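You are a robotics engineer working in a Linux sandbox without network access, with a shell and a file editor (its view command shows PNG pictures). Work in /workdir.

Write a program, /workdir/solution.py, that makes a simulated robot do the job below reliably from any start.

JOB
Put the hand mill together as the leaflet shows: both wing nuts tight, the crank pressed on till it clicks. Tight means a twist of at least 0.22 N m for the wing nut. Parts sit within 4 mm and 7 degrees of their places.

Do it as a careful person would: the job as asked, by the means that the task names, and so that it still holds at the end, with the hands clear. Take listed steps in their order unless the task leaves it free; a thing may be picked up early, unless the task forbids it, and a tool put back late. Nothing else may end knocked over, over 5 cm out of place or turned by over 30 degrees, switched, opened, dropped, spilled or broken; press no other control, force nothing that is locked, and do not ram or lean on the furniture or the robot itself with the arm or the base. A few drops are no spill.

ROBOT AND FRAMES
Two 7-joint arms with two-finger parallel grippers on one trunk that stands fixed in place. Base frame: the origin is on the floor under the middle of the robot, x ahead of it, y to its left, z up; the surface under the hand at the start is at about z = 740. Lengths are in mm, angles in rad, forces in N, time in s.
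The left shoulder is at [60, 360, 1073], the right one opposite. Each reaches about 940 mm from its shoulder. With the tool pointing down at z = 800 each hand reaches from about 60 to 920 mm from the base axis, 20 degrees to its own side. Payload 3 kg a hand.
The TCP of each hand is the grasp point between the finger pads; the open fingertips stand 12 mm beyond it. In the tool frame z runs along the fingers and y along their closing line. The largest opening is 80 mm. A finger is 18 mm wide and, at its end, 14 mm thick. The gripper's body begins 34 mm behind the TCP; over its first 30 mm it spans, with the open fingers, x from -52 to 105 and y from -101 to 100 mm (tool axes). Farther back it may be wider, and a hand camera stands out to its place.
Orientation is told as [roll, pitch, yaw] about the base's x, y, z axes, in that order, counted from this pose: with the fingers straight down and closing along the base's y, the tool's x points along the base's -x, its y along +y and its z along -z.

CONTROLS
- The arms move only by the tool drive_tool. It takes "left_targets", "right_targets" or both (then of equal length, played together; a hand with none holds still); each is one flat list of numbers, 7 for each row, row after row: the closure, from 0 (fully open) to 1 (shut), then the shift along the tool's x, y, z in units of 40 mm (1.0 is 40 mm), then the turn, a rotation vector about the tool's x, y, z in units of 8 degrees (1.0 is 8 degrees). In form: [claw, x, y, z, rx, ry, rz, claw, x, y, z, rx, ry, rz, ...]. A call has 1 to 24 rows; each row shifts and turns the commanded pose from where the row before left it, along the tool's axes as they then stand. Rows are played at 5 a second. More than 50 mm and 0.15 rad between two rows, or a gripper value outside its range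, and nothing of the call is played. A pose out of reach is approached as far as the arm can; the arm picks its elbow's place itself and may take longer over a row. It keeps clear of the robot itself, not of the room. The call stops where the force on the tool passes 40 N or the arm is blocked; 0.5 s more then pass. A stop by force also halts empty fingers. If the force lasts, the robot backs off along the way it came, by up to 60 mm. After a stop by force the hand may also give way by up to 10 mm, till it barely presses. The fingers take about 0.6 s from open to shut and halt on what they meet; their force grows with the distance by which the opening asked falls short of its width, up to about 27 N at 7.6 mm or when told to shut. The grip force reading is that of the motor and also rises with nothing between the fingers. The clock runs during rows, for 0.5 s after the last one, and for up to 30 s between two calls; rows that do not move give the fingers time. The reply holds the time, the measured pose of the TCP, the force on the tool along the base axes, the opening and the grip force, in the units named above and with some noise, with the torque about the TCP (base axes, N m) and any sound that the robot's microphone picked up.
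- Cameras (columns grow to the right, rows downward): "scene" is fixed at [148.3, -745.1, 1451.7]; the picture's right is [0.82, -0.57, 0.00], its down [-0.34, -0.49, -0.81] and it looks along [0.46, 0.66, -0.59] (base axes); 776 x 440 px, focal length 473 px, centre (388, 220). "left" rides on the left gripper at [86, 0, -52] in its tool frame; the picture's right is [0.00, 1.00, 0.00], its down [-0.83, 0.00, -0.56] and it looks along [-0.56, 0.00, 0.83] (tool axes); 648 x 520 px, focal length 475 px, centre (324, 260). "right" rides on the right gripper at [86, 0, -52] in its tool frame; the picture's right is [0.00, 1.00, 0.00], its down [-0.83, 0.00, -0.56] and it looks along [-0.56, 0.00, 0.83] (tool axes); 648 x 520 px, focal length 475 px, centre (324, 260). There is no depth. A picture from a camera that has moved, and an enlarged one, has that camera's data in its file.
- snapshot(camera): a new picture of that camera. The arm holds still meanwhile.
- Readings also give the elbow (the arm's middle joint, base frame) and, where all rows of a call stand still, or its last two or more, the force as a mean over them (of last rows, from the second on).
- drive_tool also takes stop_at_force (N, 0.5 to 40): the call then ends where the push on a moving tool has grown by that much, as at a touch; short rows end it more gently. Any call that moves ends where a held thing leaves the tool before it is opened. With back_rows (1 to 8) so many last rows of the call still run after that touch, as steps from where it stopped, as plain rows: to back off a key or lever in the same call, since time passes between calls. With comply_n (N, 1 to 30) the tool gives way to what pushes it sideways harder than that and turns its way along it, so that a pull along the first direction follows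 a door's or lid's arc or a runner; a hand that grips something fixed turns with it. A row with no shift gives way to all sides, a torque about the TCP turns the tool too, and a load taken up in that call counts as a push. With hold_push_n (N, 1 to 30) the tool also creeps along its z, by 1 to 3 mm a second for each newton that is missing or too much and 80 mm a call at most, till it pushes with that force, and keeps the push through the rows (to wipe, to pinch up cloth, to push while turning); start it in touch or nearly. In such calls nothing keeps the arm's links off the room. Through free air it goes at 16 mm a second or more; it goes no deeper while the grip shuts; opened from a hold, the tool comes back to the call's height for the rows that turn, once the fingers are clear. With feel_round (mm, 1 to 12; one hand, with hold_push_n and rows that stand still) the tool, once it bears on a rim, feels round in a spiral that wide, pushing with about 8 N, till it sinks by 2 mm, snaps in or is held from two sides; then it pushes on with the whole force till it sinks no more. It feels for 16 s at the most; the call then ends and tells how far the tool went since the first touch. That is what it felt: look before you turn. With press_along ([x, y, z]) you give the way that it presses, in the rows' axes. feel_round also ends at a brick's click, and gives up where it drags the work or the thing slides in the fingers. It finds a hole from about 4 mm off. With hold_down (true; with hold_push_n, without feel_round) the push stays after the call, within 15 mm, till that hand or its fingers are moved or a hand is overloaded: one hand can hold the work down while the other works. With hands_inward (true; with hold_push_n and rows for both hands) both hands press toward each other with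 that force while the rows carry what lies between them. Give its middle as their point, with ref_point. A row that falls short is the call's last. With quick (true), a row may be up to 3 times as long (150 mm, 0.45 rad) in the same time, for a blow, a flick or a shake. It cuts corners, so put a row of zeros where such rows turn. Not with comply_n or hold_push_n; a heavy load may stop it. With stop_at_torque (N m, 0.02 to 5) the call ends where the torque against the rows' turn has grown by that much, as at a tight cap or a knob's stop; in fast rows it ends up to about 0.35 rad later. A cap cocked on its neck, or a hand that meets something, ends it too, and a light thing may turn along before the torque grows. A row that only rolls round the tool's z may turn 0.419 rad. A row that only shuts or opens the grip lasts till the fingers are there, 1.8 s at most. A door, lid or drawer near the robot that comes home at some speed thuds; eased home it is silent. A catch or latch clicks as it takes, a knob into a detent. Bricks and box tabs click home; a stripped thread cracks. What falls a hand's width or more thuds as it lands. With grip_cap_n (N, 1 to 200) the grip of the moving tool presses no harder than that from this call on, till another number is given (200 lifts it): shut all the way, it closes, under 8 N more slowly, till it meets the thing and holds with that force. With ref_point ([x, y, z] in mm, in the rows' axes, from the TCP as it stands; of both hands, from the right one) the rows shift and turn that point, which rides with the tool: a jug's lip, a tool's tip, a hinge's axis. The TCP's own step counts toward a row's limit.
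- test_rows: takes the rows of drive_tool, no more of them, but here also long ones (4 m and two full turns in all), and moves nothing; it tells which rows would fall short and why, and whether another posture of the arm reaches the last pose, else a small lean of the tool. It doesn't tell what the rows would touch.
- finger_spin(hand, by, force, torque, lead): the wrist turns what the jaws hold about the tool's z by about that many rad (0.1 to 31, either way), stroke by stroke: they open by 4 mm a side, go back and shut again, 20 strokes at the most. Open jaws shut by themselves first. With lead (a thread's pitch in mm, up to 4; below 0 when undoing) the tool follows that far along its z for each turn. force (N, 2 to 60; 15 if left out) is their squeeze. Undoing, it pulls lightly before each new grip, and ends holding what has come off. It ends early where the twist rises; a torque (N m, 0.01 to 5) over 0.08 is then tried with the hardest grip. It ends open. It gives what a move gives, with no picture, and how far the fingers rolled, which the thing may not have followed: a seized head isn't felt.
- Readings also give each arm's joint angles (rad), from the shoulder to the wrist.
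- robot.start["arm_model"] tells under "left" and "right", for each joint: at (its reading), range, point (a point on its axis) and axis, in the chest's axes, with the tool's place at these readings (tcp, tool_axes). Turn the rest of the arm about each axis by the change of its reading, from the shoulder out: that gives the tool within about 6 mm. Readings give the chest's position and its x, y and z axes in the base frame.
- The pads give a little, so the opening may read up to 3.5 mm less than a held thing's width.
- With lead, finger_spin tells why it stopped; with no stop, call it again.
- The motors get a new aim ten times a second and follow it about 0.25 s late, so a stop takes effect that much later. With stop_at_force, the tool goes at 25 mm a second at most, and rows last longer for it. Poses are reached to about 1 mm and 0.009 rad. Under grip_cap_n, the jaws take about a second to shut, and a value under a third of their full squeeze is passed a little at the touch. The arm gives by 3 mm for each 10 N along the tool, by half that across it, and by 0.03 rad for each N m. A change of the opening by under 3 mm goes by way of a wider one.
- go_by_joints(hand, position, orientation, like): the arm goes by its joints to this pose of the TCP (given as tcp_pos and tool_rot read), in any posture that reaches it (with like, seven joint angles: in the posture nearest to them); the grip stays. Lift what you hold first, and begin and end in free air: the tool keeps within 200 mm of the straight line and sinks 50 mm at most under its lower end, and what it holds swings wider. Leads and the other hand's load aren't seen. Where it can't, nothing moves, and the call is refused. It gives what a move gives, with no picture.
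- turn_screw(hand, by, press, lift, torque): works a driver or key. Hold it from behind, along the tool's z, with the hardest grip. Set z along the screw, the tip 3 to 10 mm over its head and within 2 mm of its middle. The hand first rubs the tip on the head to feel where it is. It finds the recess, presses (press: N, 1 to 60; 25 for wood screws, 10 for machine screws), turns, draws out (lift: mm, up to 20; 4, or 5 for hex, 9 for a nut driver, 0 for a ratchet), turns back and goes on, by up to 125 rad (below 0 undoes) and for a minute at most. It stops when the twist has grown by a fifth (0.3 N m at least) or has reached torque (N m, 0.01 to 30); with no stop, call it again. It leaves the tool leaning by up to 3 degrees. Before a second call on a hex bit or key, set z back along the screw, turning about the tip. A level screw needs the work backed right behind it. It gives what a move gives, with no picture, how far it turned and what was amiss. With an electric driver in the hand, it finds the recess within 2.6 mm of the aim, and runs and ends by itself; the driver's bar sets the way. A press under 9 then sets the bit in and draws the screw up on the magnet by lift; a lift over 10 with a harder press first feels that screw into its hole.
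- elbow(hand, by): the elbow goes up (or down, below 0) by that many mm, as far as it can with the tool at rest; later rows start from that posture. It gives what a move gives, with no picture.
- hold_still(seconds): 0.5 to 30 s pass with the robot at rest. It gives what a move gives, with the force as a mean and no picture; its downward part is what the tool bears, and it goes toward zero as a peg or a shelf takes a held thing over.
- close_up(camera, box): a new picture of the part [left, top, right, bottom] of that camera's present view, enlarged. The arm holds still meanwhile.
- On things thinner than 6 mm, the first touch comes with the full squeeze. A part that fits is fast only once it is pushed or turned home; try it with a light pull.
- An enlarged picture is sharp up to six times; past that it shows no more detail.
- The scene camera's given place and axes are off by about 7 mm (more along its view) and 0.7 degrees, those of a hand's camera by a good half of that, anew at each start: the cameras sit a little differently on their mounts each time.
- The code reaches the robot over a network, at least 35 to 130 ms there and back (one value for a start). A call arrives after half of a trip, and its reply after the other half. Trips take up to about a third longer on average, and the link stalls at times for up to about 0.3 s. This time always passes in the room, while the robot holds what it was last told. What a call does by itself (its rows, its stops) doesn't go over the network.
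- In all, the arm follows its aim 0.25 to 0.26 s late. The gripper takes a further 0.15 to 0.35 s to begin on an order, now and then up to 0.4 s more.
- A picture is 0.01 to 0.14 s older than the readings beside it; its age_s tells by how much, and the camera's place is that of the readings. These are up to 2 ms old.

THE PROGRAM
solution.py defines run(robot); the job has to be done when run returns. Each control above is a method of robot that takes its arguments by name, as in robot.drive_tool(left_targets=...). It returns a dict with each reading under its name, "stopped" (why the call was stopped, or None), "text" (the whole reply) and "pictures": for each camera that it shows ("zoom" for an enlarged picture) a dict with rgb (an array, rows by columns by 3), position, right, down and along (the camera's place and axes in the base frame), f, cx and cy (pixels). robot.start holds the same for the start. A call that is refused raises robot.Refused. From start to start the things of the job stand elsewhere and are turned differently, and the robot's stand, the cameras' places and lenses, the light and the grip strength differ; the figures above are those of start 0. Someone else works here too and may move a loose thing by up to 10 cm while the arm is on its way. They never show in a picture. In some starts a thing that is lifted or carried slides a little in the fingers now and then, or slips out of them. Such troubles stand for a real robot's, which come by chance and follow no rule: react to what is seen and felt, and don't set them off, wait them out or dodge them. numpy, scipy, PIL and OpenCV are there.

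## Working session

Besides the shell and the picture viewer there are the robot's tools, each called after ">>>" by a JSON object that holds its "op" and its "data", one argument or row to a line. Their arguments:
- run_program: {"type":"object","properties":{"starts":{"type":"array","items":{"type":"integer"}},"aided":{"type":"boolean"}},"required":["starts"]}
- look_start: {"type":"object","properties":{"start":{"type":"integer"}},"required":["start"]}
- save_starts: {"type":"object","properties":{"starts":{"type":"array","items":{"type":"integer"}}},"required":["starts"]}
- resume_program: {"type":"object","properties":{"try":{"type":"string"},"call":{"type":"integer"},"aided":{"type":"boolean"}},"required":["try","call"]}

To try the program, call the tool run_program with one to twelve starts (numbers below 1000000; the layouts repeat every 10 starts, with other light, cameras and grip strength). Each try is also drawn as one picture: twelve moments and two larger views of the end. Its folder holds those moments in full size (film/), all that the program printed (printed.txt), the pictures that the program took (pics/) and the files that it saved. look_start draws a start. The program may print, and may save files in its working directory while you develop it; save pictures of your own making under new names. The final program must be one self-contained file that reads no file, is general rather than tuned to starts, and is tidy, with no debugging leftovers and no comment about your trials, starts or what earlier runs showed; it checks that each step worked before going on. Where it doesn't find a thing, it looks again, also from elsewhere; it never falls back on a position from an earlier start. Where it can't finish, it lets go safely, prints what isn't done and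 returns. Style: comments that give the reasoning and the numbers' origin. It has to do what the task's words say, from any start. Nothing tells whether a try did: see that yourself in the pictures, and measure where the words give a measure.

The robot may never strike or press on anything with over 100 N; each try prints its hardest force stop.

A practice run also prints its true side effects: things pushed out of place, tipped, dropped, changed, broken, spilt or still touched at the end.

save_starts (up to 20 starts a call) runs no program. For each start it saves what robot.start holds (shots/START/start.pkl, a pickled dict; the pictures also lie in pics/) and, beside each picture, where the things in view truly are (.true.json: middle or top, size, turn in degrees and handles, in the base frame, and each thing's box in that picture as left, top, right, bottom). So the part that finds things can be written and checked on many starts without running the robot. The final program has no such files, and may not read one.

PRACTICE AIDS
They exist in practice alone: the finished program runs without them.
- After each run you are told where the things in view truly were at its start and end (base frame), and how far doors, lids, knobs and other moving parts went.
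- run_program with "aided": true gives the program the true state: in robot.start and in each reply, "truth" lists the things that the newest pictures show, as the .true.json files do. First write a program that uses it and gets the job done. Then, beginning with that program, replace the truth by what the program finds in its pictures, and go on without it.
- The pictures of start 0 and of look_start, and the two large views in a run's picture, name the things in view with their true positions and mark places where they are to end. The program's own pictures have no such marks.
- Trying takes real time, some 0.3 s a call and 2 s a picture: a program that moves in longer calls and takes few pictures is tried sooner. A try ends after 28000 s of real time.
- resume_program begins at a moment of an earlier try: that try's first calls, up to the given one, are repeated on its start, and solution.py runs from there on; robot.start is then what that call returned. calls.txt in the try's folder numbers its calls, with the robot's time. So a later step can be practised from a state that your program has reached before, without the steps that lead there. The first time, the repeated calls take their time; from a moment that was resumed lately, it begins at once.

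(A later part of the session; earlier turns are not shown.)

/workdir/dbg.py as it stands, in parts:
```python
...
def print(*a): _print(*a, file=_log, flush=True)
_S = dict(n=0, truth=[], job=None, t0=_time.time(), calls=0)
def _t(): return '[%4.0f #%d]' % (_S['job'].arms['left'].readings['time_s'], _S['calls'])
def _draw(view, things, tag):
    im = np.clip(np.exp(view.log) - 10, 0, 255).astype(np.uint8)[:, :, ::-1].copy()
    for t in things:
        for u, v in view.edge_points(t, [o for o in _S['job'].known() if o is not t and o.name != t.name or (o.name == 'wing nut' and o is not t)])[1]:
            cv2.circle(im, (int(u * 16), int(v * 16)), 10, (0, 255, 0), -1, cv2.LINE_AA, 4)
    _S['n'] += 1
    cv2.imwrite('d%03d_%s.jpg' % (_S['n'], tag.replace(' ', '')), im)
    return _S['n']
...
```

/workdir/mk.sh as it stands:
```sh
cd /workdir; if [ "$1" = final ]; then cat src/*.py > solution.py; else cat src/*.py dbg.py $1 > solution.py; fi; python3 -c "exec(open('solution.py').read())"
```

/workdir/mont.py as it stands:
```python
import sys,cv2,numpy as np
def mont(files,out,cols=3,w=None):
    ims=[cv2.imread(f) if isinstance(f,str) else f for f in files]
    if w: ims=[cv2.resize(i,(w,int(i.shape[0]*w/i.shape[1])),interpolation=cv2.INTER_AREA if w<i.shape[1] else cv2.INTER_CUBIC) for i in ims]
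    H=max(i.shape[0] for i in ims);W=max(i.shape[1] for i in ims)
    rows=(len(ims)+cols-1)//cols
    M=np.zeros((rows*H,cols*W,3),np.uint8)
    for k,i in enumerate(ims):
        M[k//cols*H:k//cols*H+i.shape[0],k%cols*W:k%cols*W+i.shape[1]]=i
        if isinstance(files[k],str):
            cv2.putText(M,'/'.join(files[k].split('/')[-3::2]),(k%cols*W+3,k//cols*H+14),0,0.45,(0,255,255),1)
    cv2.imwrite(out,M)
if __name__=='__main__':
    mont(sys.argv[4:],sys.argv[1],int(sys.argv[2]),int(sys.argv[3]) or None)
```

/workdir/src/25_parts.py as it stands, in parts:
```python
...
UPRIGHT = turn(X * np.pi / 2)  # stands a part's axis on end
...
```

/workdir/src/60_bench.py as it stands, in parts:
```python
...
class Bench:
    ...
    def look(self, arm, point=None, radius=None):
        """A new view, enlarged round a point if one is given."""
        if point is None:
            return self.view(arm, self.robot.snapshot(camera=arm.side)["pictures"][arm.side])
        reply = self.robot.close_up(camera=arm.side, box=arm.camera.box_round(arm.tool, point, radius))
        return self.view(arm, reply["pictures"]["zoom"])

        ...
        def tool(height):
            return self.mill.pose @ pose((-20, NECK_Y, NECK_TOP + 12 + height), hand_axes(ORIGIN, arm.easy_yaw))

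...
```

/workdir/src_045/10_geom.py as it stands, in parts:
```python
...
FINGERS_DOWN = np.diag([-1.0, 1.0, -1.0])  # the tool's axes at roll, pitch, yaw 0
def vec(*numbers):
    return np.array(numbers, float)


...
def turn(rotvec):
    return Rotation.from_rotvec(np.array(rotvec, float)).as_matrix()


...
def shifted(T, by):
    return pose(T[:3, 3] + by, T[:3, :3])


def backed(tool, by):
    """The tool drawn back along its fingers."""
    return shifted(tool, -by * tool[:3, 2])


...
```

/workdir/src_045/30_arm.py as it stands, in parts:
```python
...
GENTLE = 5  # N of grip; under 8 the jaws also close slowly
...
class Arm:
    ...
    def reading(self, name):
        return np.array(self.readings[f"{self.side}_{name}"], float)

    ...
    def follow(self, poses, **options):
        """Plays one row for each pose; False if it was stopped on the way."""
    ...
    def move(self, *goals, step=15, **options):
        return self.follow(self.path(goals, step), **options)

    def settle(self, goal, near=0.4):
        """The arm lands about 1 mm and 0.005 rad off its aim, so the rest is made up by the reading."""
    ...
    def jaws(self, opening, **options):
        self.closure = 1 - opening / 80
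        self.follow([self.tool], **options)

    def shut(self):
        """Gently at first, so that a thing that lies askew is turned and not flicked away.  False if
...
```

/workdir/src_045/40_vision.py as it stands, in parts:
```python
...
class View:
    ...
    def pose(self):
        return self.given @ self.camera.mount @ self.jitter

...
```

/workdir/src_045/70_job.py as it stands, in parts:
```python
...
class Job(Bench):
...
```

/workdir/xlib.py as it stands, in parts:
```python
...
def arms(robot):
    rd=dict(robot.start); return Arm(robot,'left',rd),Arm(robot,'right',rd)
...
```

>>> {"op": "run_program", "data": {
  "starts": [62,64,65,66],
  "aided": true
}}

```text
start 62: the program ran to its end; ended at 738 s after 525 calls; force stops 0; side effects: none; picture: runs/046_start62/film.png
truly, at the start (base frame, mm): mill auger middle [611.0, 302.0, 758.0], turned -32.0 degrees; eared grinding plate middle [910.0, 278.0, 787.0], turned 0.0 degrees; hubbed grinding plate middle [910.0, 353.0, 786.0], turned 121.0 degrees; mill bridge middle [746.0, 64.0, 750.0], turned 96.0 degrees; mill hopper middle [809.0, -251.0, 782.0], turned 15.0 degrees; wing nut middle [717.0, 133.0, 751.0], turned 10.0 degrees; wing nut middle [593.0, 109.0, 751.0], turned -99.0 degrees; mill crank middle [589.0, -306.0, 752.0], turned 177.0 degrees
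truly, at the end (base frame, mm): 
Trying again: the hopper had to be pushed.
Trying again: the hopper cannot be got at.
Trying again: the fingers did not get hold of the hubbed plate.
Trying again: the fingers did not get hold of the hubbed plate.
Trying again: the fingers did not get hold of the hubbed plate.
Trying again: the fingers did not get hold of the hubbed plate.
Trying again: the fingers did not get hold of the hubbed plate.
Trying again: the fingers did not get hold of the hubbed plate.
Trying again: the fingers did not get hold of the hubbed plate.
Not done: hubbed plate, bridge, wing nut, wing nut, crank, hopper

start 64: the program ran to its end; ended at 798 s after 532 calls; force stops 0; side effects: mill hopper on the floor; picture: runs/046_start64/film.png
truly, at the start (base frame, mm): mill auger middle [609.0, 233.0, 758.0], turned 0.0 degrees; eared grinding plate middle [910.0, 178.0, 787.0], turned 0.0 degrees; hubbed grinding plate middle [910.0, 253.0, 786.0], turned 121.0 degrees; mill bridge middle [629.0, -1.0, 750.0], turned 81.0 degrees; mill hopper middle [653.0, -335.0, 782.0], turned 161.0 degrees; wing nut middle [658.0, 82.0, 751.0], turned -88.0 degrees; wing nut middle [739.0, 298.0, 751.0], turned 163.0 degrees; mill crank middle [668.0, -486.0, 752.0], turned -177.0 degrees
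truly, at the end (base frame, mm): mill auger middle [650.0, -179.0, 879.0], turned 139.0 degrees; eared grinding plate middle [650.0, -126.0, 879.0], turned 103.0 degrees; hubbed grinding plate middle [650.0, -109.0, 878.0], turned 0.0 degrees; mill bridge middle [629.0, -1.0, 750.0], turned 80.0 degrees; mill hopper middle [306.0, 255.0, 33.0], turned 24.0 degrees; wing nut middle [658.0, 82.0, 751.0], turned -88.0 degrees; wing nut middle [739.0, 298.0, 751.0], turned 163.0 degrees; mill crank middle [668.0, -486.0, 752.0], turned -177.0 degrees
Trying again: the hopper is not to be seen.
Not done: bridge, wing nut, wing nut, crank, hopper

start 65: the program ran to its end; ended at 905 s after 647 calls; force stops 0; side effects: mill hopper on the floor; mill hopper was dropped, not set down; picture: runs/046_start65/film.png
truly, at the start (base frame, mm): mill auger middle [583.0, 255.0, 758.0], turned 20.0 degrees; eared grinding plate middle [910.0, 228.0, 787.0], turned 0.0 degrees; hubbed grinding plate middle [910.0, 303.0, 786.0], turned 121.0 degrees; mill bridge middle [708.0, 74.0, 750.0], turned 113.0 degrees; mill hopper middle [786.0, -242.0, 782.0], turned -42.0 degrees; wing nut middle [814.0, 347.0, 751.0], turned 79.0 degrees; wing nut middle [685.0, 336.0, 751.0], turned 153.0 degrees; mill crank middle [606.0, -380.0, 752.0], turned -153.0 degrees
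truly, at the end (base frame, mm): mill auger middle [650.0, -129.0, 879.0], turned 8.0 degrees; eared grinding plate middle [650.0, -76.0, 879.0], turned 90.0 degrees; hubbed grinding plate middle [650.0, -59.0, 878.0], turned 6.0 degrees; mill bridge middle [708.0, 74.0, 750.0], turned 113.0 degrees; wing nut middle [814.0, 347.0, 751.0], turned 79.0 degrees; wing nut middle [685.0, 336.0, 751.0], turned 153.0 degrees; mill crank middle [605.0, -380.0, 752.0], turned -153.0 degrees
Trying again: the fingers did not get hold of the hopper.
Trying again: the hopper had to be pushed.
Trying again: the hopper is not to be seen.
Not done: bridge, wing nut, wing nut, crank, hopper

start 66: the program ran to its end; ended at 990 s after 685 calls; force stops 0; side effects: none; picture: runs/046_start66/film.png
truly, at the start (base frame, mm): mill auger middle [610.0, 287.0, 758.0], turned 3.0 degrees; eared grinding plate middle [960.0, 228.0, 787.0], turned 0.0 degrees; hubbed grinding plate middle [960.0, 303.0, 786.0], turned 121.0 degrees; mill bridge middle [740.0, 26.0, 750.0], turned 90.0 degrees; mill hopper middle [796.0, -176.0, 782.0], turned 39.0 degrees; wing nut middle [814.0, 117.0, 751.0], turned 159.0 degrees; wing nut middle [715.0, 265.0, 751.0], turned -33.0 degrees; mill crank middle [740.0, -338.0, 752.0], turned 166.0 degrees
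truly, at the end (base frame, mm): mill auger middle [700.0, -129.0, 879.0], turned 15.0 degrees; eared grinding plate middle [700.0, -76.0, 879.0], turned -89.0 degrees; hubbed grinding plate middle [850.0, 158.0, 754.0], turned 105.0 degrees; mill bridge middle [702.0, 90.0, 750.0], turned 92.0 degrees; mill hopper middle [854.0, -116.0, 772.0], turned -147.0 degrees; wing nut middle [660.0, 171.0, 751.0], turned 161.0 degrees; wing nut middle [715.0, 265.0, 751.0], turned -33.0 degrees; mill crank middle [739.0, -342.0, 752.0], turned 164.0 degrees
shed.
Trying again: the hopper had to be pushed.
Trying again: the hopper cannot be got at.
Trying again: the fingers did not get hold of the hubbed plate.
Trying again: the fingers did not get hold of the hubbed plate.
Trying again: the fingers did not get hold of the hubbed plate.
Trying again: the fingers did not get hold of the hubbed plate.
Trying again: the wing nut lay too close to the hubbed plate.
Trying again: the bridge lay too close to the hubbed plate.
Trying again: the fingers did not get hold of the hubbed plate.
Not done: hubbed plate, bridge, wing nut, wing nut, crank, hopper
```

```bash
cd /workdir; for s in 62 64; do echo "=== $s"; grep -v "reach:\|twist\|stroke" runs/046_start$s/log.txt | grep -v "auger\|eared\|examine .* False s0" | cut -c1-185 | head -75; done
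```

```text
=== 62
[   0 #0] saw mill [654.  -59.7 837.2] s1.62  1
[  50 #41]    touch left left [ 0.1 -0.5 -9. ] F [-0.3  0.3 -0.9] w 0.0
[  53 #43] felt 1.0 -> 880.3
[  53 #43] mill [649.6 -29.7 880.3] [0.2 1.4 2.7] e0.81 [array([-1.3,  0.8, -0.7, -3.3, -1.5,  1.6]), array([ 2.7, -2.1, -0.9,  5.5,  4.2,  1.7])]
[  80 #66] saw hopper [ 809.9 -250.   782.7] s1.65  err[0.9 1.  0.7] tilt0 2
[  95 #77] pick hopper True 2.5 0
[  95 #77] #### hopper in mounting grip after 20 s
[  95 #80] LET SLIP hopper [657.0, -136.3, 1034.9]
[ 103 #81] LOST hopper [ 658.9  -86.1 1028.8] [([656.0, -88.0, 974.0], 0, 15.0)]
dev: dev drop
     [ 120 #94] STOP None ['heard: thud'] [ 0.   0.3 -0.4] [ 716.9  -59.4 1014.3] 80.1
[ 146 #106] examine hopper True s1.43 e0.71  [ 914.6 -108.2  773.3] tilt 64  err[-1.4  0.8  0.3] tilt64 [7, 8, 9]
[ 146 #106] pick hopper False 80.1 
[ 151 #108] pick hopper False 80.1 
[ 155 #110] pick hopper False 80.0 
[ 172 #122] LOST hopper [932.7 -78.9 773.3] [([922.0, -98.0, 772.0], 65, -113.0)]
[ 174 #123] shove hopper True
Trying again: the hopper had to be pushed.
[ 187 #133] examine hopper True s1.46 e0.71  [920.3 -99.  772.1] tilt 65  err[-0.7  1.   0.1] tilt65 [10, 11, 12]
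[ 187 #133] pick hopper False 79.6 
[ 192 #135] pick hopper False 79.6 
[ 195 #137] pick hopper False 80.0 
[ 195 #137] shove hopper False
Trying again: the hopper cannot be got at.
[ 199 #141] pick hopper False 79.6 
[ 200 #143] pick hopper False 79.6 
[ 201 #145] pick hopper False 80.0 
[ 201 #145] shove hopper False
[ 201 #145] #### UNRECOVERED the hopper cannot be got at
[ 321 #245]    touch left left [ 0.3 -4.8  0.1] F [ 0.1  1.3 -0.4] w 44.1
[ 333 #255] saw hubbed plate [909.3 351.8 786.5] s1.70  err[-0.7 -1.2  0.5] tilt90 27
[ 348 #268] pick hubbed plate True 7.0 0
[ 348 #268] #### hubbed plate in mounting grip after 20 s
[ 352 #272] LET SLIP hubbed plate [727.5, 252.4, 820.8]
[ 356 #273] LOST hubbed plate [714.5 259.4 810.9] [([730.0, 253.0, 754.0], 180, 95.0)]
dev: dev drop
[ 371 #283] examine hubbed plate True s1.75 e0.77  [729.7 253.  753.9] tilt 180  err[-0.3 -0.  -0.1] tilt180 [28, 29, 30]
[ 371 #283] pick hubbed plate False 80.0 
[ 386 #289] saw hubbed plate [729.7 253.  753.9] s1.79  err[-0.3  0.  -0.1] tilt180 31
[ 401 #303] LOST hubbed plate [729.7 253.  753.9] [([730.0, 253.0, 754.0], 180, 95.0)]
Trying again: the fingers did not get hold of the hubbed plate.
[ 420 #314] examine hubbed plate True s1.75 e0.77  [729.8 252.9 754. ] tilt 180  err[-0.2 -0.1  0. ] tilt180 [32, 33, 34]
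[ 420 #314] pick hubbed plate False 80.0 
[ 429 #319] saw hubbed plate [730.1 253.2 753.8] s1.80  err[ 0.1  0.2 -0.2] tilt180 35
[ 444 #327] LOST hubbed plate [730.1 253.2 753.8] [([725.0, 233.0, 754.0], 180, 89.0)]
Trying again: the fingers did not get hold of the hubbed plate.
[ 462 #341] examine hubbed plate True s1.74 e0.78  [724.5 233.1 754.2] tilt 180  err[-0.5  0.1  0.2] tilt180 [36, 37, 38]
[ 462 #341] pick hubbed plate False 79.9 
[ 474 #347] saw hubbed plate [724.4 233.2 754. ] s1.79  err[-0.6  0.2  0. ] tilt180 39
[ 487 #361] LOST hubbed plate [724.4 233.2 754. ] [([725.0, 233.0, 754.0], 180, 89.0)]
Trying again: the fingers did not get hold of the hubbed plate.
[ 506 #372] examine hubbed plate True s1.75 e0.77  [724.5 233.1 754.3] tilt 180  err[-0.5  0.1  0.3] tilt180 [40, 41, 42]
[ 506 #372] pick hubbed plate False 79.9 
[ 516 #378] saw hubbed plate [724.6 233.1 754. ] s1.79  err[-0.4  0.1  0. ] tilt180 43
[ 531 #392] LOST hubbed plate [724.6 233.1 754. ] [([725.0, 233.0, 754.0], 180, 89.0)]
Trying again: the fingers did not get hold of the hubbed plate.
[ 552 #407] examine hubbed plate True s1.75 e0.77  [724.4 233.3 754.4] tilt 180  err[-0.6  0.3  0.4] tilt180 [44, 45, 46]
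[ 552 #407] pick hubbed plate False 79.9 
[ 561 #412] saw hubbed plate [724.8 233.4 754.3] s1.80  err[-0.2  0.4  0.3] tilt180 47
[ 578 #422] LOST hubbed plate [724.8 233.4 754.3] [([718.0, 214.0, 754.0], 180, 85.0)]
Trying again: the fingers did not get hold of the hubbed plate.
[ 592 #432] examine hubbed plate True s1.74 e0.77  [717.7 213.8 754.2] tilt 180  err[-0.3 -0.2  0.2] tilt180 [48, 49, 50]
[ 592 #432] pick hubbed plate False 79.9 
[ 604 #438] saw hubbed plate [717.8 213.7 754.1] s1.80  err[-0.2 -0.3  0.1] tilt180 51
[ 622 #453] LOST hubbed plate [717.8 213.7 754.1] [([739.0, 206.0, 754.0], 180, 81.0)]
Trying again: the fingers did not get hold of the hubbed plate.
[ 644 #468] examine hubbed plate True s1.71 e0.77  [738.5 206.3 754.1] tilt 180  err[-0.5  0.3  0.1] tilt180 [52, 53, 54]
[ 644 #468] pick hubbed plate False 80.1 
[ 657 #474] saw hubbed plate [738.6 206.4 753.9] s1.80  err[-0.4  0.4 -0.1] tilt180 55
[ 678 #490] LOST hubbed plate [738.6 206.4 753.9] [([757.0, 195.0, 754.0], 180, 76.0)]
Trying again: the fingers did not get hold of the hubbed plate.
[ 697 #501] examine hubbed plate True s1.73 e0.77  [756.6 195.4 754.3] tilt 180  err[-0.4  0.4  0.3] tilt180 [56, 57, 58]
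[ 697 #501] pick hubbed plate False 80.1 
[ 710 #507] saw hubbed plate [756.9 195.6 754.1] s1.79  err[-0.1  0.6  0.1] tilt180 59
[ 728 #520] LOST hubbed plate [756.9 195.6 754.1] [([775.0, 185.0, 754.0], 180, 75.0)]
=== 64
[   0 #0] saw mill [ 655.4 -157.   829.3] s1.58  1
[  47 #38]    touch left left [-0.2 -0.5 -8.1] F [ 0.9 -0.2  0.5] w 0.1
[  50 #40] felt 0.1 -> 880.0
[  50 #40] mill [ 650.1 -129.9  880. ] [ 0.8  0.7 -0.1] e0.81 [array([ 3. ,  1.2, -0.1,  2.8,  1.6,  1.4]), array([  1. ,   2.2, -11.6,   3.5,   3. ,  -2.5])]
[  78 #63] saw hopper [ 653.7 -334.4  782.9] s1.73  err[0.7 0.6 0.9] tilt0 2
[  94 #75] pick hopper True 4.0 0
[  94 #75] #### hopper in mounting grip after 20 s
[  94 #78] LET SLIP hopper [655.2, -386.0, 896.2]
[ 100 #79] LOST hopper [ 653.  -332.9  890.2] [([650.0, -337.0, 782.0], 0, 163.0)]
dev: dev drop
[ 113 #89] examine hopper True s1.59 e0.67  [ 649.9 -337.1  783.1] tilt 0  err[-0.1 -0.1  1.1] tilt0 [3, 4, 5]
[ 120 #93] saw hopper [ 650.6 -336.7  783.1] s1.55  err[0.6 0.3 1.1] tilt0 6
[ 132 #101] pick hopper True 4.5 0
[ 132 #101] #### hopper in mounting grip after 33 s
     [ 132 #104] STOP None ['heard: thud'] [ 0.5 -0.4  0.3] [ 650.4 -252.1 1037.5] 16.3
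[ 132 #104] LET SLIP hopper [650.4, -252.0, 1037.3]
[ 140 #105] LOST hopper [ 649.5 -200.3 1031.2] [([638.0, -347.0, 782.0], 180, -169.0)]
dev: dev drop
[ 154 #115] examine hopper False s1.61 e0.53  [7, 8, 9]
[ 170 #124] examine hopper False s1.62 e0.55  [10, 11, 12]
[ 192 #134] examine hopper False s1.63 e0.54  [13, 14, 15]
[ 213 #144] examine hopper False s1.62 e0.52  [16, 17, 18]
[ 231 #153] examine hopper False s1.64 e0.53  [19, 20, 21]
[ 248 #162] examine hopper False s1.63 e0.54  [22, 23, 24]
[ 270 #174] examine hopper True s1.60 e0.57  [ 637.2 -346.6  782.2] tilt 179  err[-0.8  0.4  0.2] tilt180 [26, 27, 28]
[ 270 #174] pick hopper False 79.6 
[ 282 #180] saw hopper [ 638.9 -346.8  781.5] s1.24  err[ 0.9  0.2 -0.5] tilt180 29
[ 283 #183] saw hopper [ 638.9 -346.2  781. ] s1.27  err[ 0.9  0.8 -1. ] tilt180 30
[ 284 #186] saw hopper [ 638.7 -346.5  780.5] s1.27  err[ 0.7  0.5 -1.5] tilt180 31
[ 297 #195] pick hopper True 32.8 5
[ 297 #196]  held hopper e0.79  slide [-1.1 -0.4  0.7] [-12.  10.  -2.] rel [ -1.  -73.2 184.8] [ 805.1   12.7 3032.7]  err[ 0.9 -0.  -2.4] tilt179 [32]
[ 307 #200]  held hopper e0.71 e0.73  slide [ 0.8  6.2 -2.3] [-15.8 -21.9   5.3] rel [-64.  -95.6 507.2] [-1326.4  -662.7  -537.7]  err[ 6.5  5.5 -0.2] tilt80 [33]
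[ 319 #209] put down
[ 326 #213] no hopper s0.72 34
[ 326 #213] LOST hopper [ 607.  -663.2  773.2] [([583.0, -654.0, 773.0], 64, -40.0)]
[ 341 #223] examine hopper True s1.45 e0.60  [ 583.  -653.2  773.6] tilt 64  err[-0.   0.8  0.6] tilt64 [35, 36, 37]
[ 350 #227] saw hopper [ 583.1 -651.8  772.9] s1.63  err[ 0.1  2.2 -0.1] tilt64 38
[ 362 #235] pick hopper True 4.1 0
[ 362 #235] #### hopper in mounting grip after 222 s
     [ 362 #238] STOP None ['heard: thud, thud'] [ 0.3 -0.9 -0.3] [ 649.4 -228.4 1044.9] 16.2
[ 362 #238] LET SLIP hopper [649.2, -227.9, 1045.2]
[ 372 #239] LOST hopper [ 648.4 -176.2 1039.7] [([307.0, 256.0, 33.0], 64, 24.0)]
dev: dev drop
[ 482 #309] examine hopper False s1.00  [57]
[ 496 #318] examine hopper False s1.05  [58]
Trying again: the hopper is not to be seen.
[ 615 #394] #### UNRECOVERED the hopper is not to be seen
[ 742 #491] saw hubbed plate [908.8 251.6 786.4] s1.67  err[-1.2 -1.4  0.4] tilt90 93
[ 753 #498] pick hubbed plate True 6.7 0
[ 753 #498] #### hubbed plate in mounting grip after 15 s
[ 761 #503]  held hubbed plate e0.86  slide [ 1.  -0.  -0.9] [  0.2 -21.3  -1.7] rel [-0.  44.4  2.4] [  3.2 -26.    3.7]  err[ 0.   0.5 -0.4] tilt90 [94, 95]
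[ 766 #511]  held hubbed plate e0.86  slide [ 1.3  0.1 -0.3] [ -0.2 -31.1  -3.7] rel [-0.1 37.   0.4] [  2.1 -10.8   0.9]  err[-0.   0.  -0.5] tilt90 [96, 97]
[ 770 #514]    touch left left [-0.3 -1.   0.2] F [ 0.9 -0.3 -2.8] w 6.7
[ 770 #514] on hubbed plate [17.4  0.2  1.2]
[ 784 #522]    touch left left [-0.5 -4.9 -0. ] F [-0.4  1.6 -1. ] w 0.1
[ 787 #524] pushed hubbed plate [0. 0. 0.]
[ 787 #526]  inspect hubbed plate e0.83  [-0.1  1.7  2.3]  err[0.2 0.  0.3] tilt90 [98, 99]
[ 787 #526] == DONE hubbed plate real 1060
Not done: bridge, wing nut, wing nut, crank, hopper
```

```bash
cd /workdir; for s in 65 66; do echo "=== $s"; grep -v "reach:\|twist\|stroke" runs/046_start$s/log.txt | grep -v "auger\|eared\|examine .* False s0\|pick .* False" | cut -c1-175 | head -85; done
```

```text
=== 65
[   0 #0] saw mill [ 650.7 -107.1  834.4] s1.32  1
[  46 #38]    touch left left [ -0.2  -1.  -10.2] F [0.2 0.3 0.1] w 0.0
[  49 #40] felt 2.2 -> 880.2
[  49 #40] mill [650.4 -79.9 880.2] [ 1.1  0.3 -1.9] e0.81 [array([  1.9,  -2. , -12.6,  -1.2,   2.4,   6.9]), array([ 1.8,  4.1, -2.2, -3. , -1. ,  3.2])]
[  78 #63] saw hopper [ 787.4 -241.2  783. ] s1.73  err[1.4 0.8 1. ] tilt0 2
[  95 #74] LOST hopper [ 787.4 -241.2  783. ] [([847.0, -187.0, 773.0], 64, -45.0)]
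Trying again: the fingers did not get hold of the hopper.
[ 108 #84] examine hopper True s1.44 e0.56  [ 848.5 -186.1  772.2] tilt 64  err[ 1.5  0.9 -0.8] tilt64 [3, 4, 5]
[ 118 #90] saw hopper [ 848.7 -187.   772.7] s1.17  err[ 1.7  0.  -0.3] tilt64 6
[ 133 #102] pick hopper True 33.3 2
[ 133 #103]  held hopper e0.70 e0.70  slide [-0.3  0.6 -2. ] [-14.2   3.4   2.1] rel [ 164.9 -134.    94.3] [-981.1 -497.8 -602.3]  err[1.5 1.5 1.4] tilt65 [7]
[ 144 #107]  held hopper e0.73 e0.73  slide [-0.2  0.8 -3.3] [-10.    3.5  11. ] rel [ -70.2 -116.7  464.4] [-970.4 -514.1 -595.6]  err[1.8 2.5 0.9] tilt64 [8]
[ 150 #110]    touch right left [-0.6 -0.2 -3.1] F [-0.4  0.6 -0.6] w 33.3
[ 153 #112] put down
[ 160 #116] no hopper s1.06 9
[ 160 #116] LOST hopper [ 609.8 -569.3  773.2] [([616.0, -584.0, 772.0], 65, -42.0)]
[ 174 #126] examine hopper True s1.60 e0.56  [ 617.6 -584.1  772. ] tilt 65  err[ 1.6 -0.1 -0. ] tilt65 [10, 11, 12]
[ 182 #132] saw hopper [ 617.1 -583.9  772. ] s1.31  err[1.1 0.1 0. ] tilt65 13
[ 196 #143] pick hopper True 32.7 2
[ 196 #144]  held hopper e0.78 e0.78  slide [-0.2  0.1  1.2] [-7.3 13.7 -0.7] rel [ -78.6 -131.9  478.5] [-1013.1  -984.2  -656.4]  err[1.  0.2 1.6] tilt65 [14]
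[ 200 #147]  held hopper e0.75 e0.75  slide [ 0.  -0.2  1.3] [-6.8  9.9 -5.7] rel [ -53.2 -115.2  518.6] [-1120.6  -319.7  -198.4]  err[0.5 0.7 2. ] tilt64 [15]
[ 206 #150]    touch right left [-0.   0.4 -3.9] F [-0.3  0.6  1.2] w 32.7
[ 209 #152] put down
[ 217 #157] saw hopper [ 610.8 -608.1  772. ] s1.46  err[1.8 2.9 0. ] tilt65 16
[ 230 #168] pick hopper True 2.3 0
[ 230 #168] #### hopper in mounting grip after 159 s
     [ 230 #171] STOP None ['heard: thud'] [0.2 0.2 0.5] [ 652.5 -368.1 1086.7] 14.3
[ 230 #171] LET SLIP hopper [652.4, -368.4, 1086.9]
[ 239 #172] LOST hopper [ 657.6 -332.8 1047.8] [([659.0, -433.0, 773.0], 64, -114.0)]
dev: dev drop
[ 255 #182] examine hopper True s1.51 e0.56  [ 659.8 -432.7  773. ] tilt 64  err[ 0.8  0.3 -0. ] tilt64 [17, 18, 19]
[ 263 #188] no hopper s1.11 20
[ 263 #188] LOST hopper [ 659.8 -432.7  773. ] [([659.0, -433.0, 773.0], 64, -114.0)]
[ 278 #198] examine hopper True s1.50 e0.57  [ 660.1 -431.9  772.9] tilt 63  err[ 1.1  1.1 -0.1] tilt64 [21, 22, 23]
[ 305 #216] pick hopper True 33.6 2
[ 305 #217]  held hopper e0.76 e0.76  slide [-0.6  0.6  2.5] [-20.5   2.2  -8.6] rel [ -37.7 -131.4  317.4] [ -949.3 -1151.   -724.1]  err[0.8 1.  1.5] tilt64 [24]
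[ 310 #220]  held hopper e0.74 e0.73  slide [ 0.3 -0.9  3.8] [-0.3 -2.7 -6.5] rel [ -19.  -118.5  478.3] [-1058.7  -473.8  -273.4]  err[-1.1 -1.5  2.6] tilt63 [25]
[ 317 #225]    touch right left [-1.4 -0.2 -3.6] F [0.8 0.7 0.5] w 33.6
[ 320 #227] put down
[ 326 #231] saw hopper [ 663.5 -573.1  774.3] s1.46  err[0.5 3.9 1.3] tilt64 26
[ 329 #234] saw hopper [ 664.7 -574.8  772.9] s1.54  err[ 1.7  2.2 -0.1] tilt64 27
[ 348 #249] pick hopper True 2.5 0
[ 348 #249] #### hopper in mounting grip after 109 s
     [ 348 #252] STOP None ['heard: thud, thud'] [-0.3  0.9  0.5] [ 699.4 -532.2 1087.3] 14.4
[ 348 #252] LET SLIP hopper [699.3, -533.2, 1087.9]
[ 355 #253] LOST hopper [ 693.3 -512.2 1035.4] [([796.0, -162.0, 773.0], 64, -124.0)]
dev: dev drop
[ 375 #266] examine hopper True s1.56 e0.59  [ 749.  -124.4  772.5] tilt 65  err[1.  0.6 0.5] tilt65 [29, 30, 31]
[ 409 #282] LOST hopper [ 749.7 -180.8  772.5] [([748.0, -153.0, 773.0], 64, 165.0)]
[ 411 #283] shove hopper True
Trying again: the hopper had to be pushed.
[ 425 #293] examine hopper True s1.46 e0.58  [ 740.7 -152.2  771. ] tilt 65  err[ 0.7  0.8 -1. ] tilt65 [32, 33, 34]
[ 442 #301] saw hopper [ 740.8 -152.3  771.6] s1.26  err[ 0.8  0.7 -0.4] tilt65 35
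[ 456 #312] pick hopper True 32.6 2
[ 456 #313]  held hopper e0.70 e0.73  slide [-0.  -0.9 -0.7] [153.   -1.    1.5] rel [  95.9 -134.7   74.9] [-980.3  123.8   25.6]  err[ 0.8 -3.8  4.6] tilt65 [36]
[ 464 #316]  held hopper e0.69 e0.73  slide [-0.2 -0.7 -0.3] [206.    2.7  18.3] rel [   2.  -117.8  479.3] [-1072.7   135.2    30.9]  err[-0.5 -4.   7.7] tilt74 [37]
[ 467 #318]    touch right left [  0.3  -0.5 -17.3] F [-0.3 -0.3 -0.9] w 32.6
[ 470 #322]  held hopper e0.74 e0.75  slide [ 1.4  0.3 -0.6] [211.3 -13.8  69. ] rel [ -35.3 -114.5  479. ] [-1125.9   144.4    78.4]  err[-1.6 -1.8  5.9] tilt74 [38]
[ 476 #327]    touch right left [  0.3  -0.9 -16.9] F [ 0.   0.7 -1.4] w 32.6
[ 479 #329] put down
[ 486 #333] saw hopper [ 599.9 -562.2  772.7] s1.53  err[ 0.9  2.8 -0.3] tilt64 39
[ 487 #336] saw hopper [ 599.5 -562.   772.6] s1.61  err[ 0.5  3.  -0.4] tilt64 40
[ 504 #351] pick hopper True 2.5 0
[ 504 #351] #### hopper in mounting grip after 149 s
     [ 504 #354] STOP None ['heard: thud, thud, thud'] [ 0.3  0.9 -1.4] [ 600.6 -377.8 1085.6] 14.2
[ 504 #354] LET SLIP hopper [599.8, -378.2, 1085.4]
[ 514 #355] LOST hopper [ 594.2 -347.1 1042.5] [([729.0, -317.0, 33.0], 64, -136.0)]
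dev: dev drop
Trying again: the hopper is not to be seen.
[ 715 #487] #### UNRECOVERED the hopper is not to be seen
[ 834 #587]    touch left left [-1.5 -5.  -0.7] F [-0.3  1.3  0. ] w 43.9
[ 845 #597] saw hubbed plate [909.4 302.3 786.6] s1.66  err[-0.6 -0.7  0.6] tilt90 93
[ 862 #611] pick hubbed plate True 6.8 0
[ 862 #611] #### hubbed plate in mounting grip after 21 s
[ 869 #616]  held hubbed plate e0.86  slide [1.1 0.2 0.4] [  3.6 -23.8  -5.5] rel [-0.3 44.7 -2.7] [  5.5 -24.1  -8. ]  err[0.4 0.8 0.7] tilt90 [94, 95]
[ 873 #622]  held hubbed plate e0.86  slide [1.1 0.2 0.4] [  2.3 -23.8  -3.4] rel [ 0.2 37.   0.1] [-2.   3.8  1. ]  err[0.7 0.  0.4] tilt90 [96, 97]
[ 879 #628] on hubbed plate [17.7  0.3  3.8]
[ 896 #639] pushed hubbed plate [0. 0. 0.]
[ 896 #641]  inspect hubbed plate e0.84  [-0.3  1.6  1.3]  err[ 0.5 -0.2  0.7] tilt90 [98, 99]
[ 896 #641] == DONE hubbed plate real 1164
Not done: bridge, wing nut, wing nut, crank, hopper
=== 66
[   0 #0] saw mill [ 700.  -106.5  832.7] s1.46  1
[  50 #39]    touch left left [-0.1 -0.4 -8. ] F [-0.6  1.   0.9] w 0.0
[  52 #41] felt -0.0 -> 880.2
[  52 #41] mill [700.2 -80.4 880.2] [ 1.6 -0.1  1.5] e0.82 [array([  0.4,   4.1,  -4.4, -12.1,   2.9,   4.8]), array([ 3.9,  0.9, -7.2, -3.7, -6.2,  5.4])]
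[  83 #64] saw hopper [ 796.9 -175.7  782.9] s1.72  err[0.9 0.3 0.9] tilt0 2
[  96 #73] pick hopper True 4.8 0
[  96 #73] #### hopper in mounting grip after 19 s
[  96 #76] LET SLIP hopper [807.9, -226.1, 898.9]
[ 102 #77] LOST hopper [ 794.5 -175.   892.6] [([800.0, -238.0, 773.0], 64, 18.0)]
dev: dev drop
[ 116 #87] examine hopper True s1.61 e0.66  [ 800.4 -238.5  772.7] tilt 64  err[ 0.4 -0.5 -0.3] tilt64 [3, 4, 5]
[ 125 #91] saw hopper [ 801.  -239.2  772.7] s1.30  err[ 1.  -1.2 -0.3] tilt64 6
[ 142 #106] pick hopper True 4.5 1
[ 142 #106] #### hopper in mounting grip after 40 s
[ 142 #109] LET SLIP hopper [721.1, -215.1, 1035.1]
[ 152 #110] LOST hopper [ 757.7 -179.1 1045.4] [([831.0, -160.0, 773.0], 64, -158.0)]
dev: dev drop
[ 170 #120] examine hopper True s1.60 e0.62  [ 831.8 -159.9  773.2] tilt 65  err[0.8 0.1 0.2] tilt64 [7, 8, 9]
[ 198 #132] LOST hopper [ 846.9 -132.3  773.2] [([833.0, -150.0, 772.0], 65, -160.0)]
[ 200 #133] shove hopper True
Trying again: the hopper had to be pushed.
[ 218 #143] examine hopper True s1.60 e0.61  [ 834.3 -153.3  772.1] tilt 65  err[ 1.3 -0.3  0.1] tilt65 [10, 11, 12]
[ 247 #159] LOST hopper [ 863.4 -135.6  772.1] [([840.0, -145.0, 772.0], 65, -149.0)]
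[ 249 #160] shove hopper True
Trying again: the hopper had to be pushed.
[ 269 #174] examine hopper True s1.64 e0.63  [ 841.6 -147.1  772.7] tilt 65  err[ 1.6 -0.1  0.7] tilt65 [13, 14, 15]
[ 297 #185] LOST hopper [ 858.3 -117.4  772.7] [([845.0, -134.0, 772.0], 65, -149.0)]
[ 299 #186] shove hopper True
Trying again: the hopper had to be pushed.
[ 316 #197] examine hopper True s1.64 e0.65  [ 847.3 -137.2  772.7] tilt 65  err[ 1.3 -0.2  0.7] tilt65 [16, 17, 18]
[ 345 #211] LOST hopper [ 875.4 -121.9  772.7] [([850.0, -131.0, 772.0], 65, -146.0)]
[ 347 #212] shove hopper True
Trying again: the hopper had to be pushed.
[ 370 #226] examine hopper True s1.60 e0.62  [ 851.  -130.9  772.5] tilt 65  err[1.  0.1 0.5] tilt65 [19, 20, 21]
[ 401 #242] LOST hopper [ 866.9 -102.6  772.5] [([854.0, -116.0, 772.0], 65, -147.0)]
[ 403 #243] shove hopper True
Trying again: the hopper had to be pushed.
[ 420 #254] examine hopper True s1.60 e0.62  [ 854.9 -116.3  772.4] tilt 65  err[ 0.9 -0.3  0.4] tilt65 [22, 23, 24]
[ 430 #258] shove hopper False
Trying again: the hopper cannot be got at.
[ 438 #266] shove hopper False
[ 438 #266] #### UNRECOVERED the hopper cannot be got at
[ 503 #318]    touch left left [-0.5 -5.5 -0.7] F [0.2 0.3 0.1] w 0.0
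[ 556 #358]    touch left left [-0.4 -5.4  0.4] F [-0.2 -0.2  0.1] w 43.9
[ 568 #368] saw hubbed plate [959.5 301.9 786.9] s1.68  err[-0.5 -1.1  0.9] tilt90 39
[ 584 #381] pick hubbed plate True 7.0 0
[ 584 #381] #### hubbed plate in mounting grip after 21 s
[ 588 #385] LET SLIP hubbed plate [777.3, 201.7, 820.6]
[ 592 #386] LOST hubbed plate [762.  208.3 813.7] [([788.0, 208.0, 754.0], 180, 93.0)]
dev: dev drop
[ 607 #396] examine hubbed plate True s1.77 e0.79  [788.7 207.5 753.5] tilt 180  err[ 0.7 -0.5 -0.5] tilt180 [40, 41, 42]
[ 618 #401] saw hubbed plate [787.8 207.9 753.4] s1.79  err[-0.2 -0.1 -0.6] tilt180 43
[ 636 #413] LOST hubbed plate [787.8 207.9 753.4] [([796.0, 188.0, 754.0], 180, 94.0)]
Trying again: the fingers did not get hold of the hubbed plate.
[ 652 #423] examine hubbed plate True s1.72 e0.78  [795.8 187.7 753.9] tilt 180  err[-0.2 -0.3 -0.1] tilt180 [44, 45, 46]
[ 665 #429] saw hubbed plate [794.9 188.8 753.3] s1.79  err[-1.1  0.8 -0.7] tilt180 47
[ 686 #444] LOST hubbed plate [794.9 188.8 753.3] [([814.0, 179.0, 754.0], 180, 109.0)]
Trying again: the fingers did not get hold of the hubbed plate.
[ 711 #459] examine hubbed plate True s1.72 e0.79  [813.8 179.  753.9] tilt 180  err[-0.2 -0.  -0.1] tilt180 [48, 49, 50]
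[ 723 #465] saw hubbed plate [813.  178.9 753.6] s1.77  err[-1.  -0.1 -0.4] tilt180 51
[ 742 #477] LOST hubbed plate [813.  178.9 753.6] [([829.0, 169.0, 754.0], 180, 107.0)]
Trying again: the fingers did not get hold of the hubbed plate.
[ 761 #488] examine hubbed plate True s1.75 e0.79  [831.2 168.3 754. ] tilt 180  err[ 2.2 -0.7 -0. ] tilt180 [52, 53, 54]
[ 774 #494] saw hubbed plate [830.4 168.7 753.6] s1.75  err[ 1.4 -0.3 -0.4] tilt180 55
[ 792 #506] LOST hubbed plate [830.4 168.7 753.6] [([850.0, 158.0, 754.0], 180, 105.0)]
Trying again: the fingers did not get hold of the hubbed plate.
[ 816 #521] examine hubbed plate True s1.74 e0.80  [850.  158.4 753.9] tilt 180  err[ 0.   0.4 -0.1] tilt180 [56, 57, 58]
[ 826 #538] saw wing nut [813.7 117.7 750.6] s1.74  err[-0.3  0.7 -0.4] tilt0 59
[ 840 #549] pick wing nut True 34.6 1
[ 840 #550]  held wing nut e0.87  slide [-0.   0.7  0.1] [-2.1  1.2 -3.1] rel [  50.5  147.7 -118.7] [1357.8  939.   934.7]  err[0.4 0.8 0.3] tilt0 [60]
[ 844 #553]  held wing nut e0.86  slide [-0.5  0.7 -0.3] [-1.5 -3.1 18.5] rel [-102.   204.  -103.5] [1373.3  930.7  948.3]  err[-0.1  0.6  0.6] tilt0 [61]
[ 854 #560] put down
Trying again: the wing nut lay too close to the hubbed plate.
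[ 866 #579] saw bridge [740.1  24.2 749.8] s1.53  err[ 0.1 -1.8 -0.2] tilt90 62
[ 883 #592] pick bridge True 19.0 0
[ 883 #593]  held bridge e0.85  slide [-0.1  0.7  1. ] [-2. -2.  5.] rel [  40.7   81.9 -109.1] [-6.5 -3.9 85.6]  err[-0.1 -1.3  1.1] tilt90 [63]
[ 886 #596]  held bridge e0.86  slide [-0.5  0.5  0.1] [-0.5  4.6 -2.3] rel [  0.8 141.9 -94.4] [-0.1 -0.1 69.8]  err[-0.7 -1.3  0. ] tilt90 [64]
[ 894 #602] put down
Trying again: the bridge lay too close to the hubbed plate.
[ 909 #613] saw hubbed plate [849.1 158.1 753.7] s1.79  err[-0.9  0.1 -0.3] tilt180 65
[ 928 #628] LOST hubbed plate [849.1 158.1 753.7] [([850.0, 158.0, 754.0], 180, 105.0)]
Trying again: the fingers did not get hold of the hubbed plate.
[ 945 #639] examine hubbed plate True s1.77 e0.79  [850.2 158.4 753.9] tilt 180  err[ 0.2  0.4 -0.1] tilt180 [66, 67, 68]
[ 956 #656] saw bridge [700.2  90.8 750.4] s1.50  err[-0.8 -1.2  0.4] tilt90 69
[ 972 #668] pick bridge True 19.3 0
```

```bash
cd /workdir; cat > x_hub.py <<'E'


def _assemble(self):
    self.mill.pose = pose((650, -30, 880)); arm = self.arms['left']; p = self.parts[2]
    def where(tag):
        v = self.look(arm); t = [t for t in _S['truth'] if 'hubbed' in t['name']]
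        if not t:
            self.robot.snapshot(camera='scene'); t = [t for t in _S['truth'] if 'hubbed' in t['name']]
        t = t[0]
        print(_t(), tag, t['centre'], t['tilt'], 'w', arm.opening, 'F', arm.reading('force'), arm.tool[:3, 3], _draw(v, [], tag)); return vec(*t['centre'])
    def frame(lean):
        c = where('at'); p.pose = pose(vec(c[0], c[1], 768), turn(Z * 0) @ UPRIGHT.T)
        level = turn(-Z * 0.2)
        return lambda x, z, l=lean: pose(vec(c[0], c[1], 740) + level @ vec(x, 0, z), level @ turn(-Y * l * SGN) @ FINGERS_DOWN)
    arm.jaws(80); arm.move(shifted(arm.tool, Z * 80))
    SGN = 1 if (turn(-Y * 0.5) @ FINGERS_DOWN)[0, 2] > 0 else -1
    arm.move(pose((620, 260, 860), turn(-Z * 0.2) @ turn(-Y * 0.5 * SGN) @ FINGERS_DOWN))
    print('camera up?', (arm.tool[:3, 0]))
    for lean, front in EXPA:
        T = frame(lean)
        arm.jaws(80); arm.move(T(-70, 60)); arm.move(T(-50, 24.5), step=6); arm.settle(T(-50, 24.5))
        arm.move(T(-15 - front, 24.5), step=3, stop_at_force=4); where('pushed')
        arm.jaws(0, grip_cap_n=GENTLE); where('gentle')
        arm.follow([arm.tool] * 3); where('gentle2')
        if arm.opening > 60:
            arm.jaws(0, grip_cap_n=12); where('12N')
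            arm.move(shifted(arm.tool, Z * 15), step=4); where('lifted'); arm.move(shifted(arm.tool, -Z * 15), step=4)
        arm.jaws(80); arm.move(backed(arm.tool, 60), step=8)
    if SCOOP:
        T = frame(0.93); arm.jaws(44)
        # TCP of a pad whose front top corner is at (x, z)
        def corner(x, z): return T(x - 15.3, z - 0.45)
        arm.move(corner(-60, 60)); arm.move(corner(-48, 16.5), step=6); arm.settle(corner(-48, 16.5))
        arm.move(corner(-33, 16.5), step=3, stop_at_force=4); where('under')
        for a in np.linspace(0, 0.62, 6)[1:]:
            x, z = -49 * np.cos(a) + 21 * np.sin(a) + 16, 49 * np.sin(a) + 21 * np.cos(a)
            arm.move(corner(x, z - 4.5 * (1 - a / 0.62)), step=3, stop_at_force=6); where('a%.2f' % a)
        arm.move(backed(arm.tool, -29), step=3, stop_at_force=6); where('in')
        arm.shut(); where('shut')
        arm.move(shifted(arm.tool, Z * 30), step=5); where('lifted')
        arm.move(shifted(arm.tool, -Z * 30), step=5, stop_at_force=4)
Job.assemble = _assemble
Job.clear_hands = lambda self: None
E
(echo "EXPA=[(0.95,15.3),(0.0,9.5)]; SCOOP=True"; cat x_hub.py) > x.py; sh mk.sh x.py; python3 - <<'E'
exec(open('/workdir/off.py').read())
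print(turn(Y*0.5)@FINGERS_DOWN)
E
sed -n 270,275p runs/046_start62/calls.txt | cut -c1-200
```

```text
[[-0.9  0.  -0.5]
 [ 0.   1.   0. ]
 [ 0.5  0.  -0.9]]
270 351.7 s drive_tool
271 352.5 s drive_tool
272 354.9 s drive_tool
273 356.2 s drive_tool
274 358.0 s drive_tool
275 358.1 s test_rows
```

```bash
cd /workdir; python3 - <<'E'
s=open('x_hub.py').read()
s=s.replace("level = turn(-Z * 0.2)","level = turn(-Z * 2.9)").replace("level @ vec(x, 0, z), level @ turn(-Y * l * SGN)","level @ vec(-x, 0, z), level @ turn(Y * l)")
s=s.replace("    SGN = 1 if (turn(-Y * 0.5) @ FINGERS_DOWN)[0, 2] > 0 else -1\n","").replace("pose((620, 260, 860), turn(-Z * 0.2) @ turn(-Y * 0.5 * SGN) @ FINGERS_DOWN)","pose((680, 250, 860), turn(-Z * 2.9) @ turn(Y * 0.5) @ FINGERS_DOWN)")
open('x_hub.py','w').write(s)
E
(echo "EXPA=[(0.95,15.3),(0.0,9.5)]; SCOOP=True"; cat x_hub.py) > x.py; sh mk.sh x.py
```

```text
(no output)
```

>>> {"op": "resume_program", "data": {
  "try": "046_start62",
  "call": 273,
  "aided": true
}}

```text
start 62: the program ran to its end; ended at 356 s after 0 calls; force stops 0; side effects: none; picture: runs/047_start62/film.png
truly, at the start (base frame, mm): mill auger middle [611.0, 302.0, 758.0], turned -32.0 degrees; eared grinding plate middle [910.0, 278.0, 787.0], turned 0.0 degrees; hubbed grinding plate middle [910.0, 353.0, 786.0], turned 121.0 degrees; mill bridge middle [746.0, 64.0, 750.0], turned 96.0 degrees; mill hopper middle [809.0, -251.0, 782.0], turned 15.0 degrees; wing nut middle [717.0, 133.0, 751.0], turned 10.0 degrees; wing nut middle [593.0, 109.0, 751.0], turned -99.0 degrees; mill crank middle [589.0, -306.0, 752.0], turned 177.0 degrees
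truly, at the end (base frame, mm): mill auger middle [650.0, -79.0, 879.0], turned 1.0 degrees; eared grinding plate middle [650.0, -26.0, 879.0], turned -180.0 degrees; hubbed grinding plate middle [730.0, 253.0, 754.0], turned 95.0 degrees; mill bridge middle [746.0, 64.0, 750.0], turned 96.0 degrees; mill hopper middle [921.0, -100.0, 772.0], turned -113.0 degrees; wing nut middle [717.0, 133.0, 751.0], turned 10.0 degrees; wing nut middle [593.0, 109.0, 751.0], turned -99.0 degrees; mill crank middle [589.0, -306.0, 752.0], turned 177.0 degrees
Traceback (most recent call last):
```

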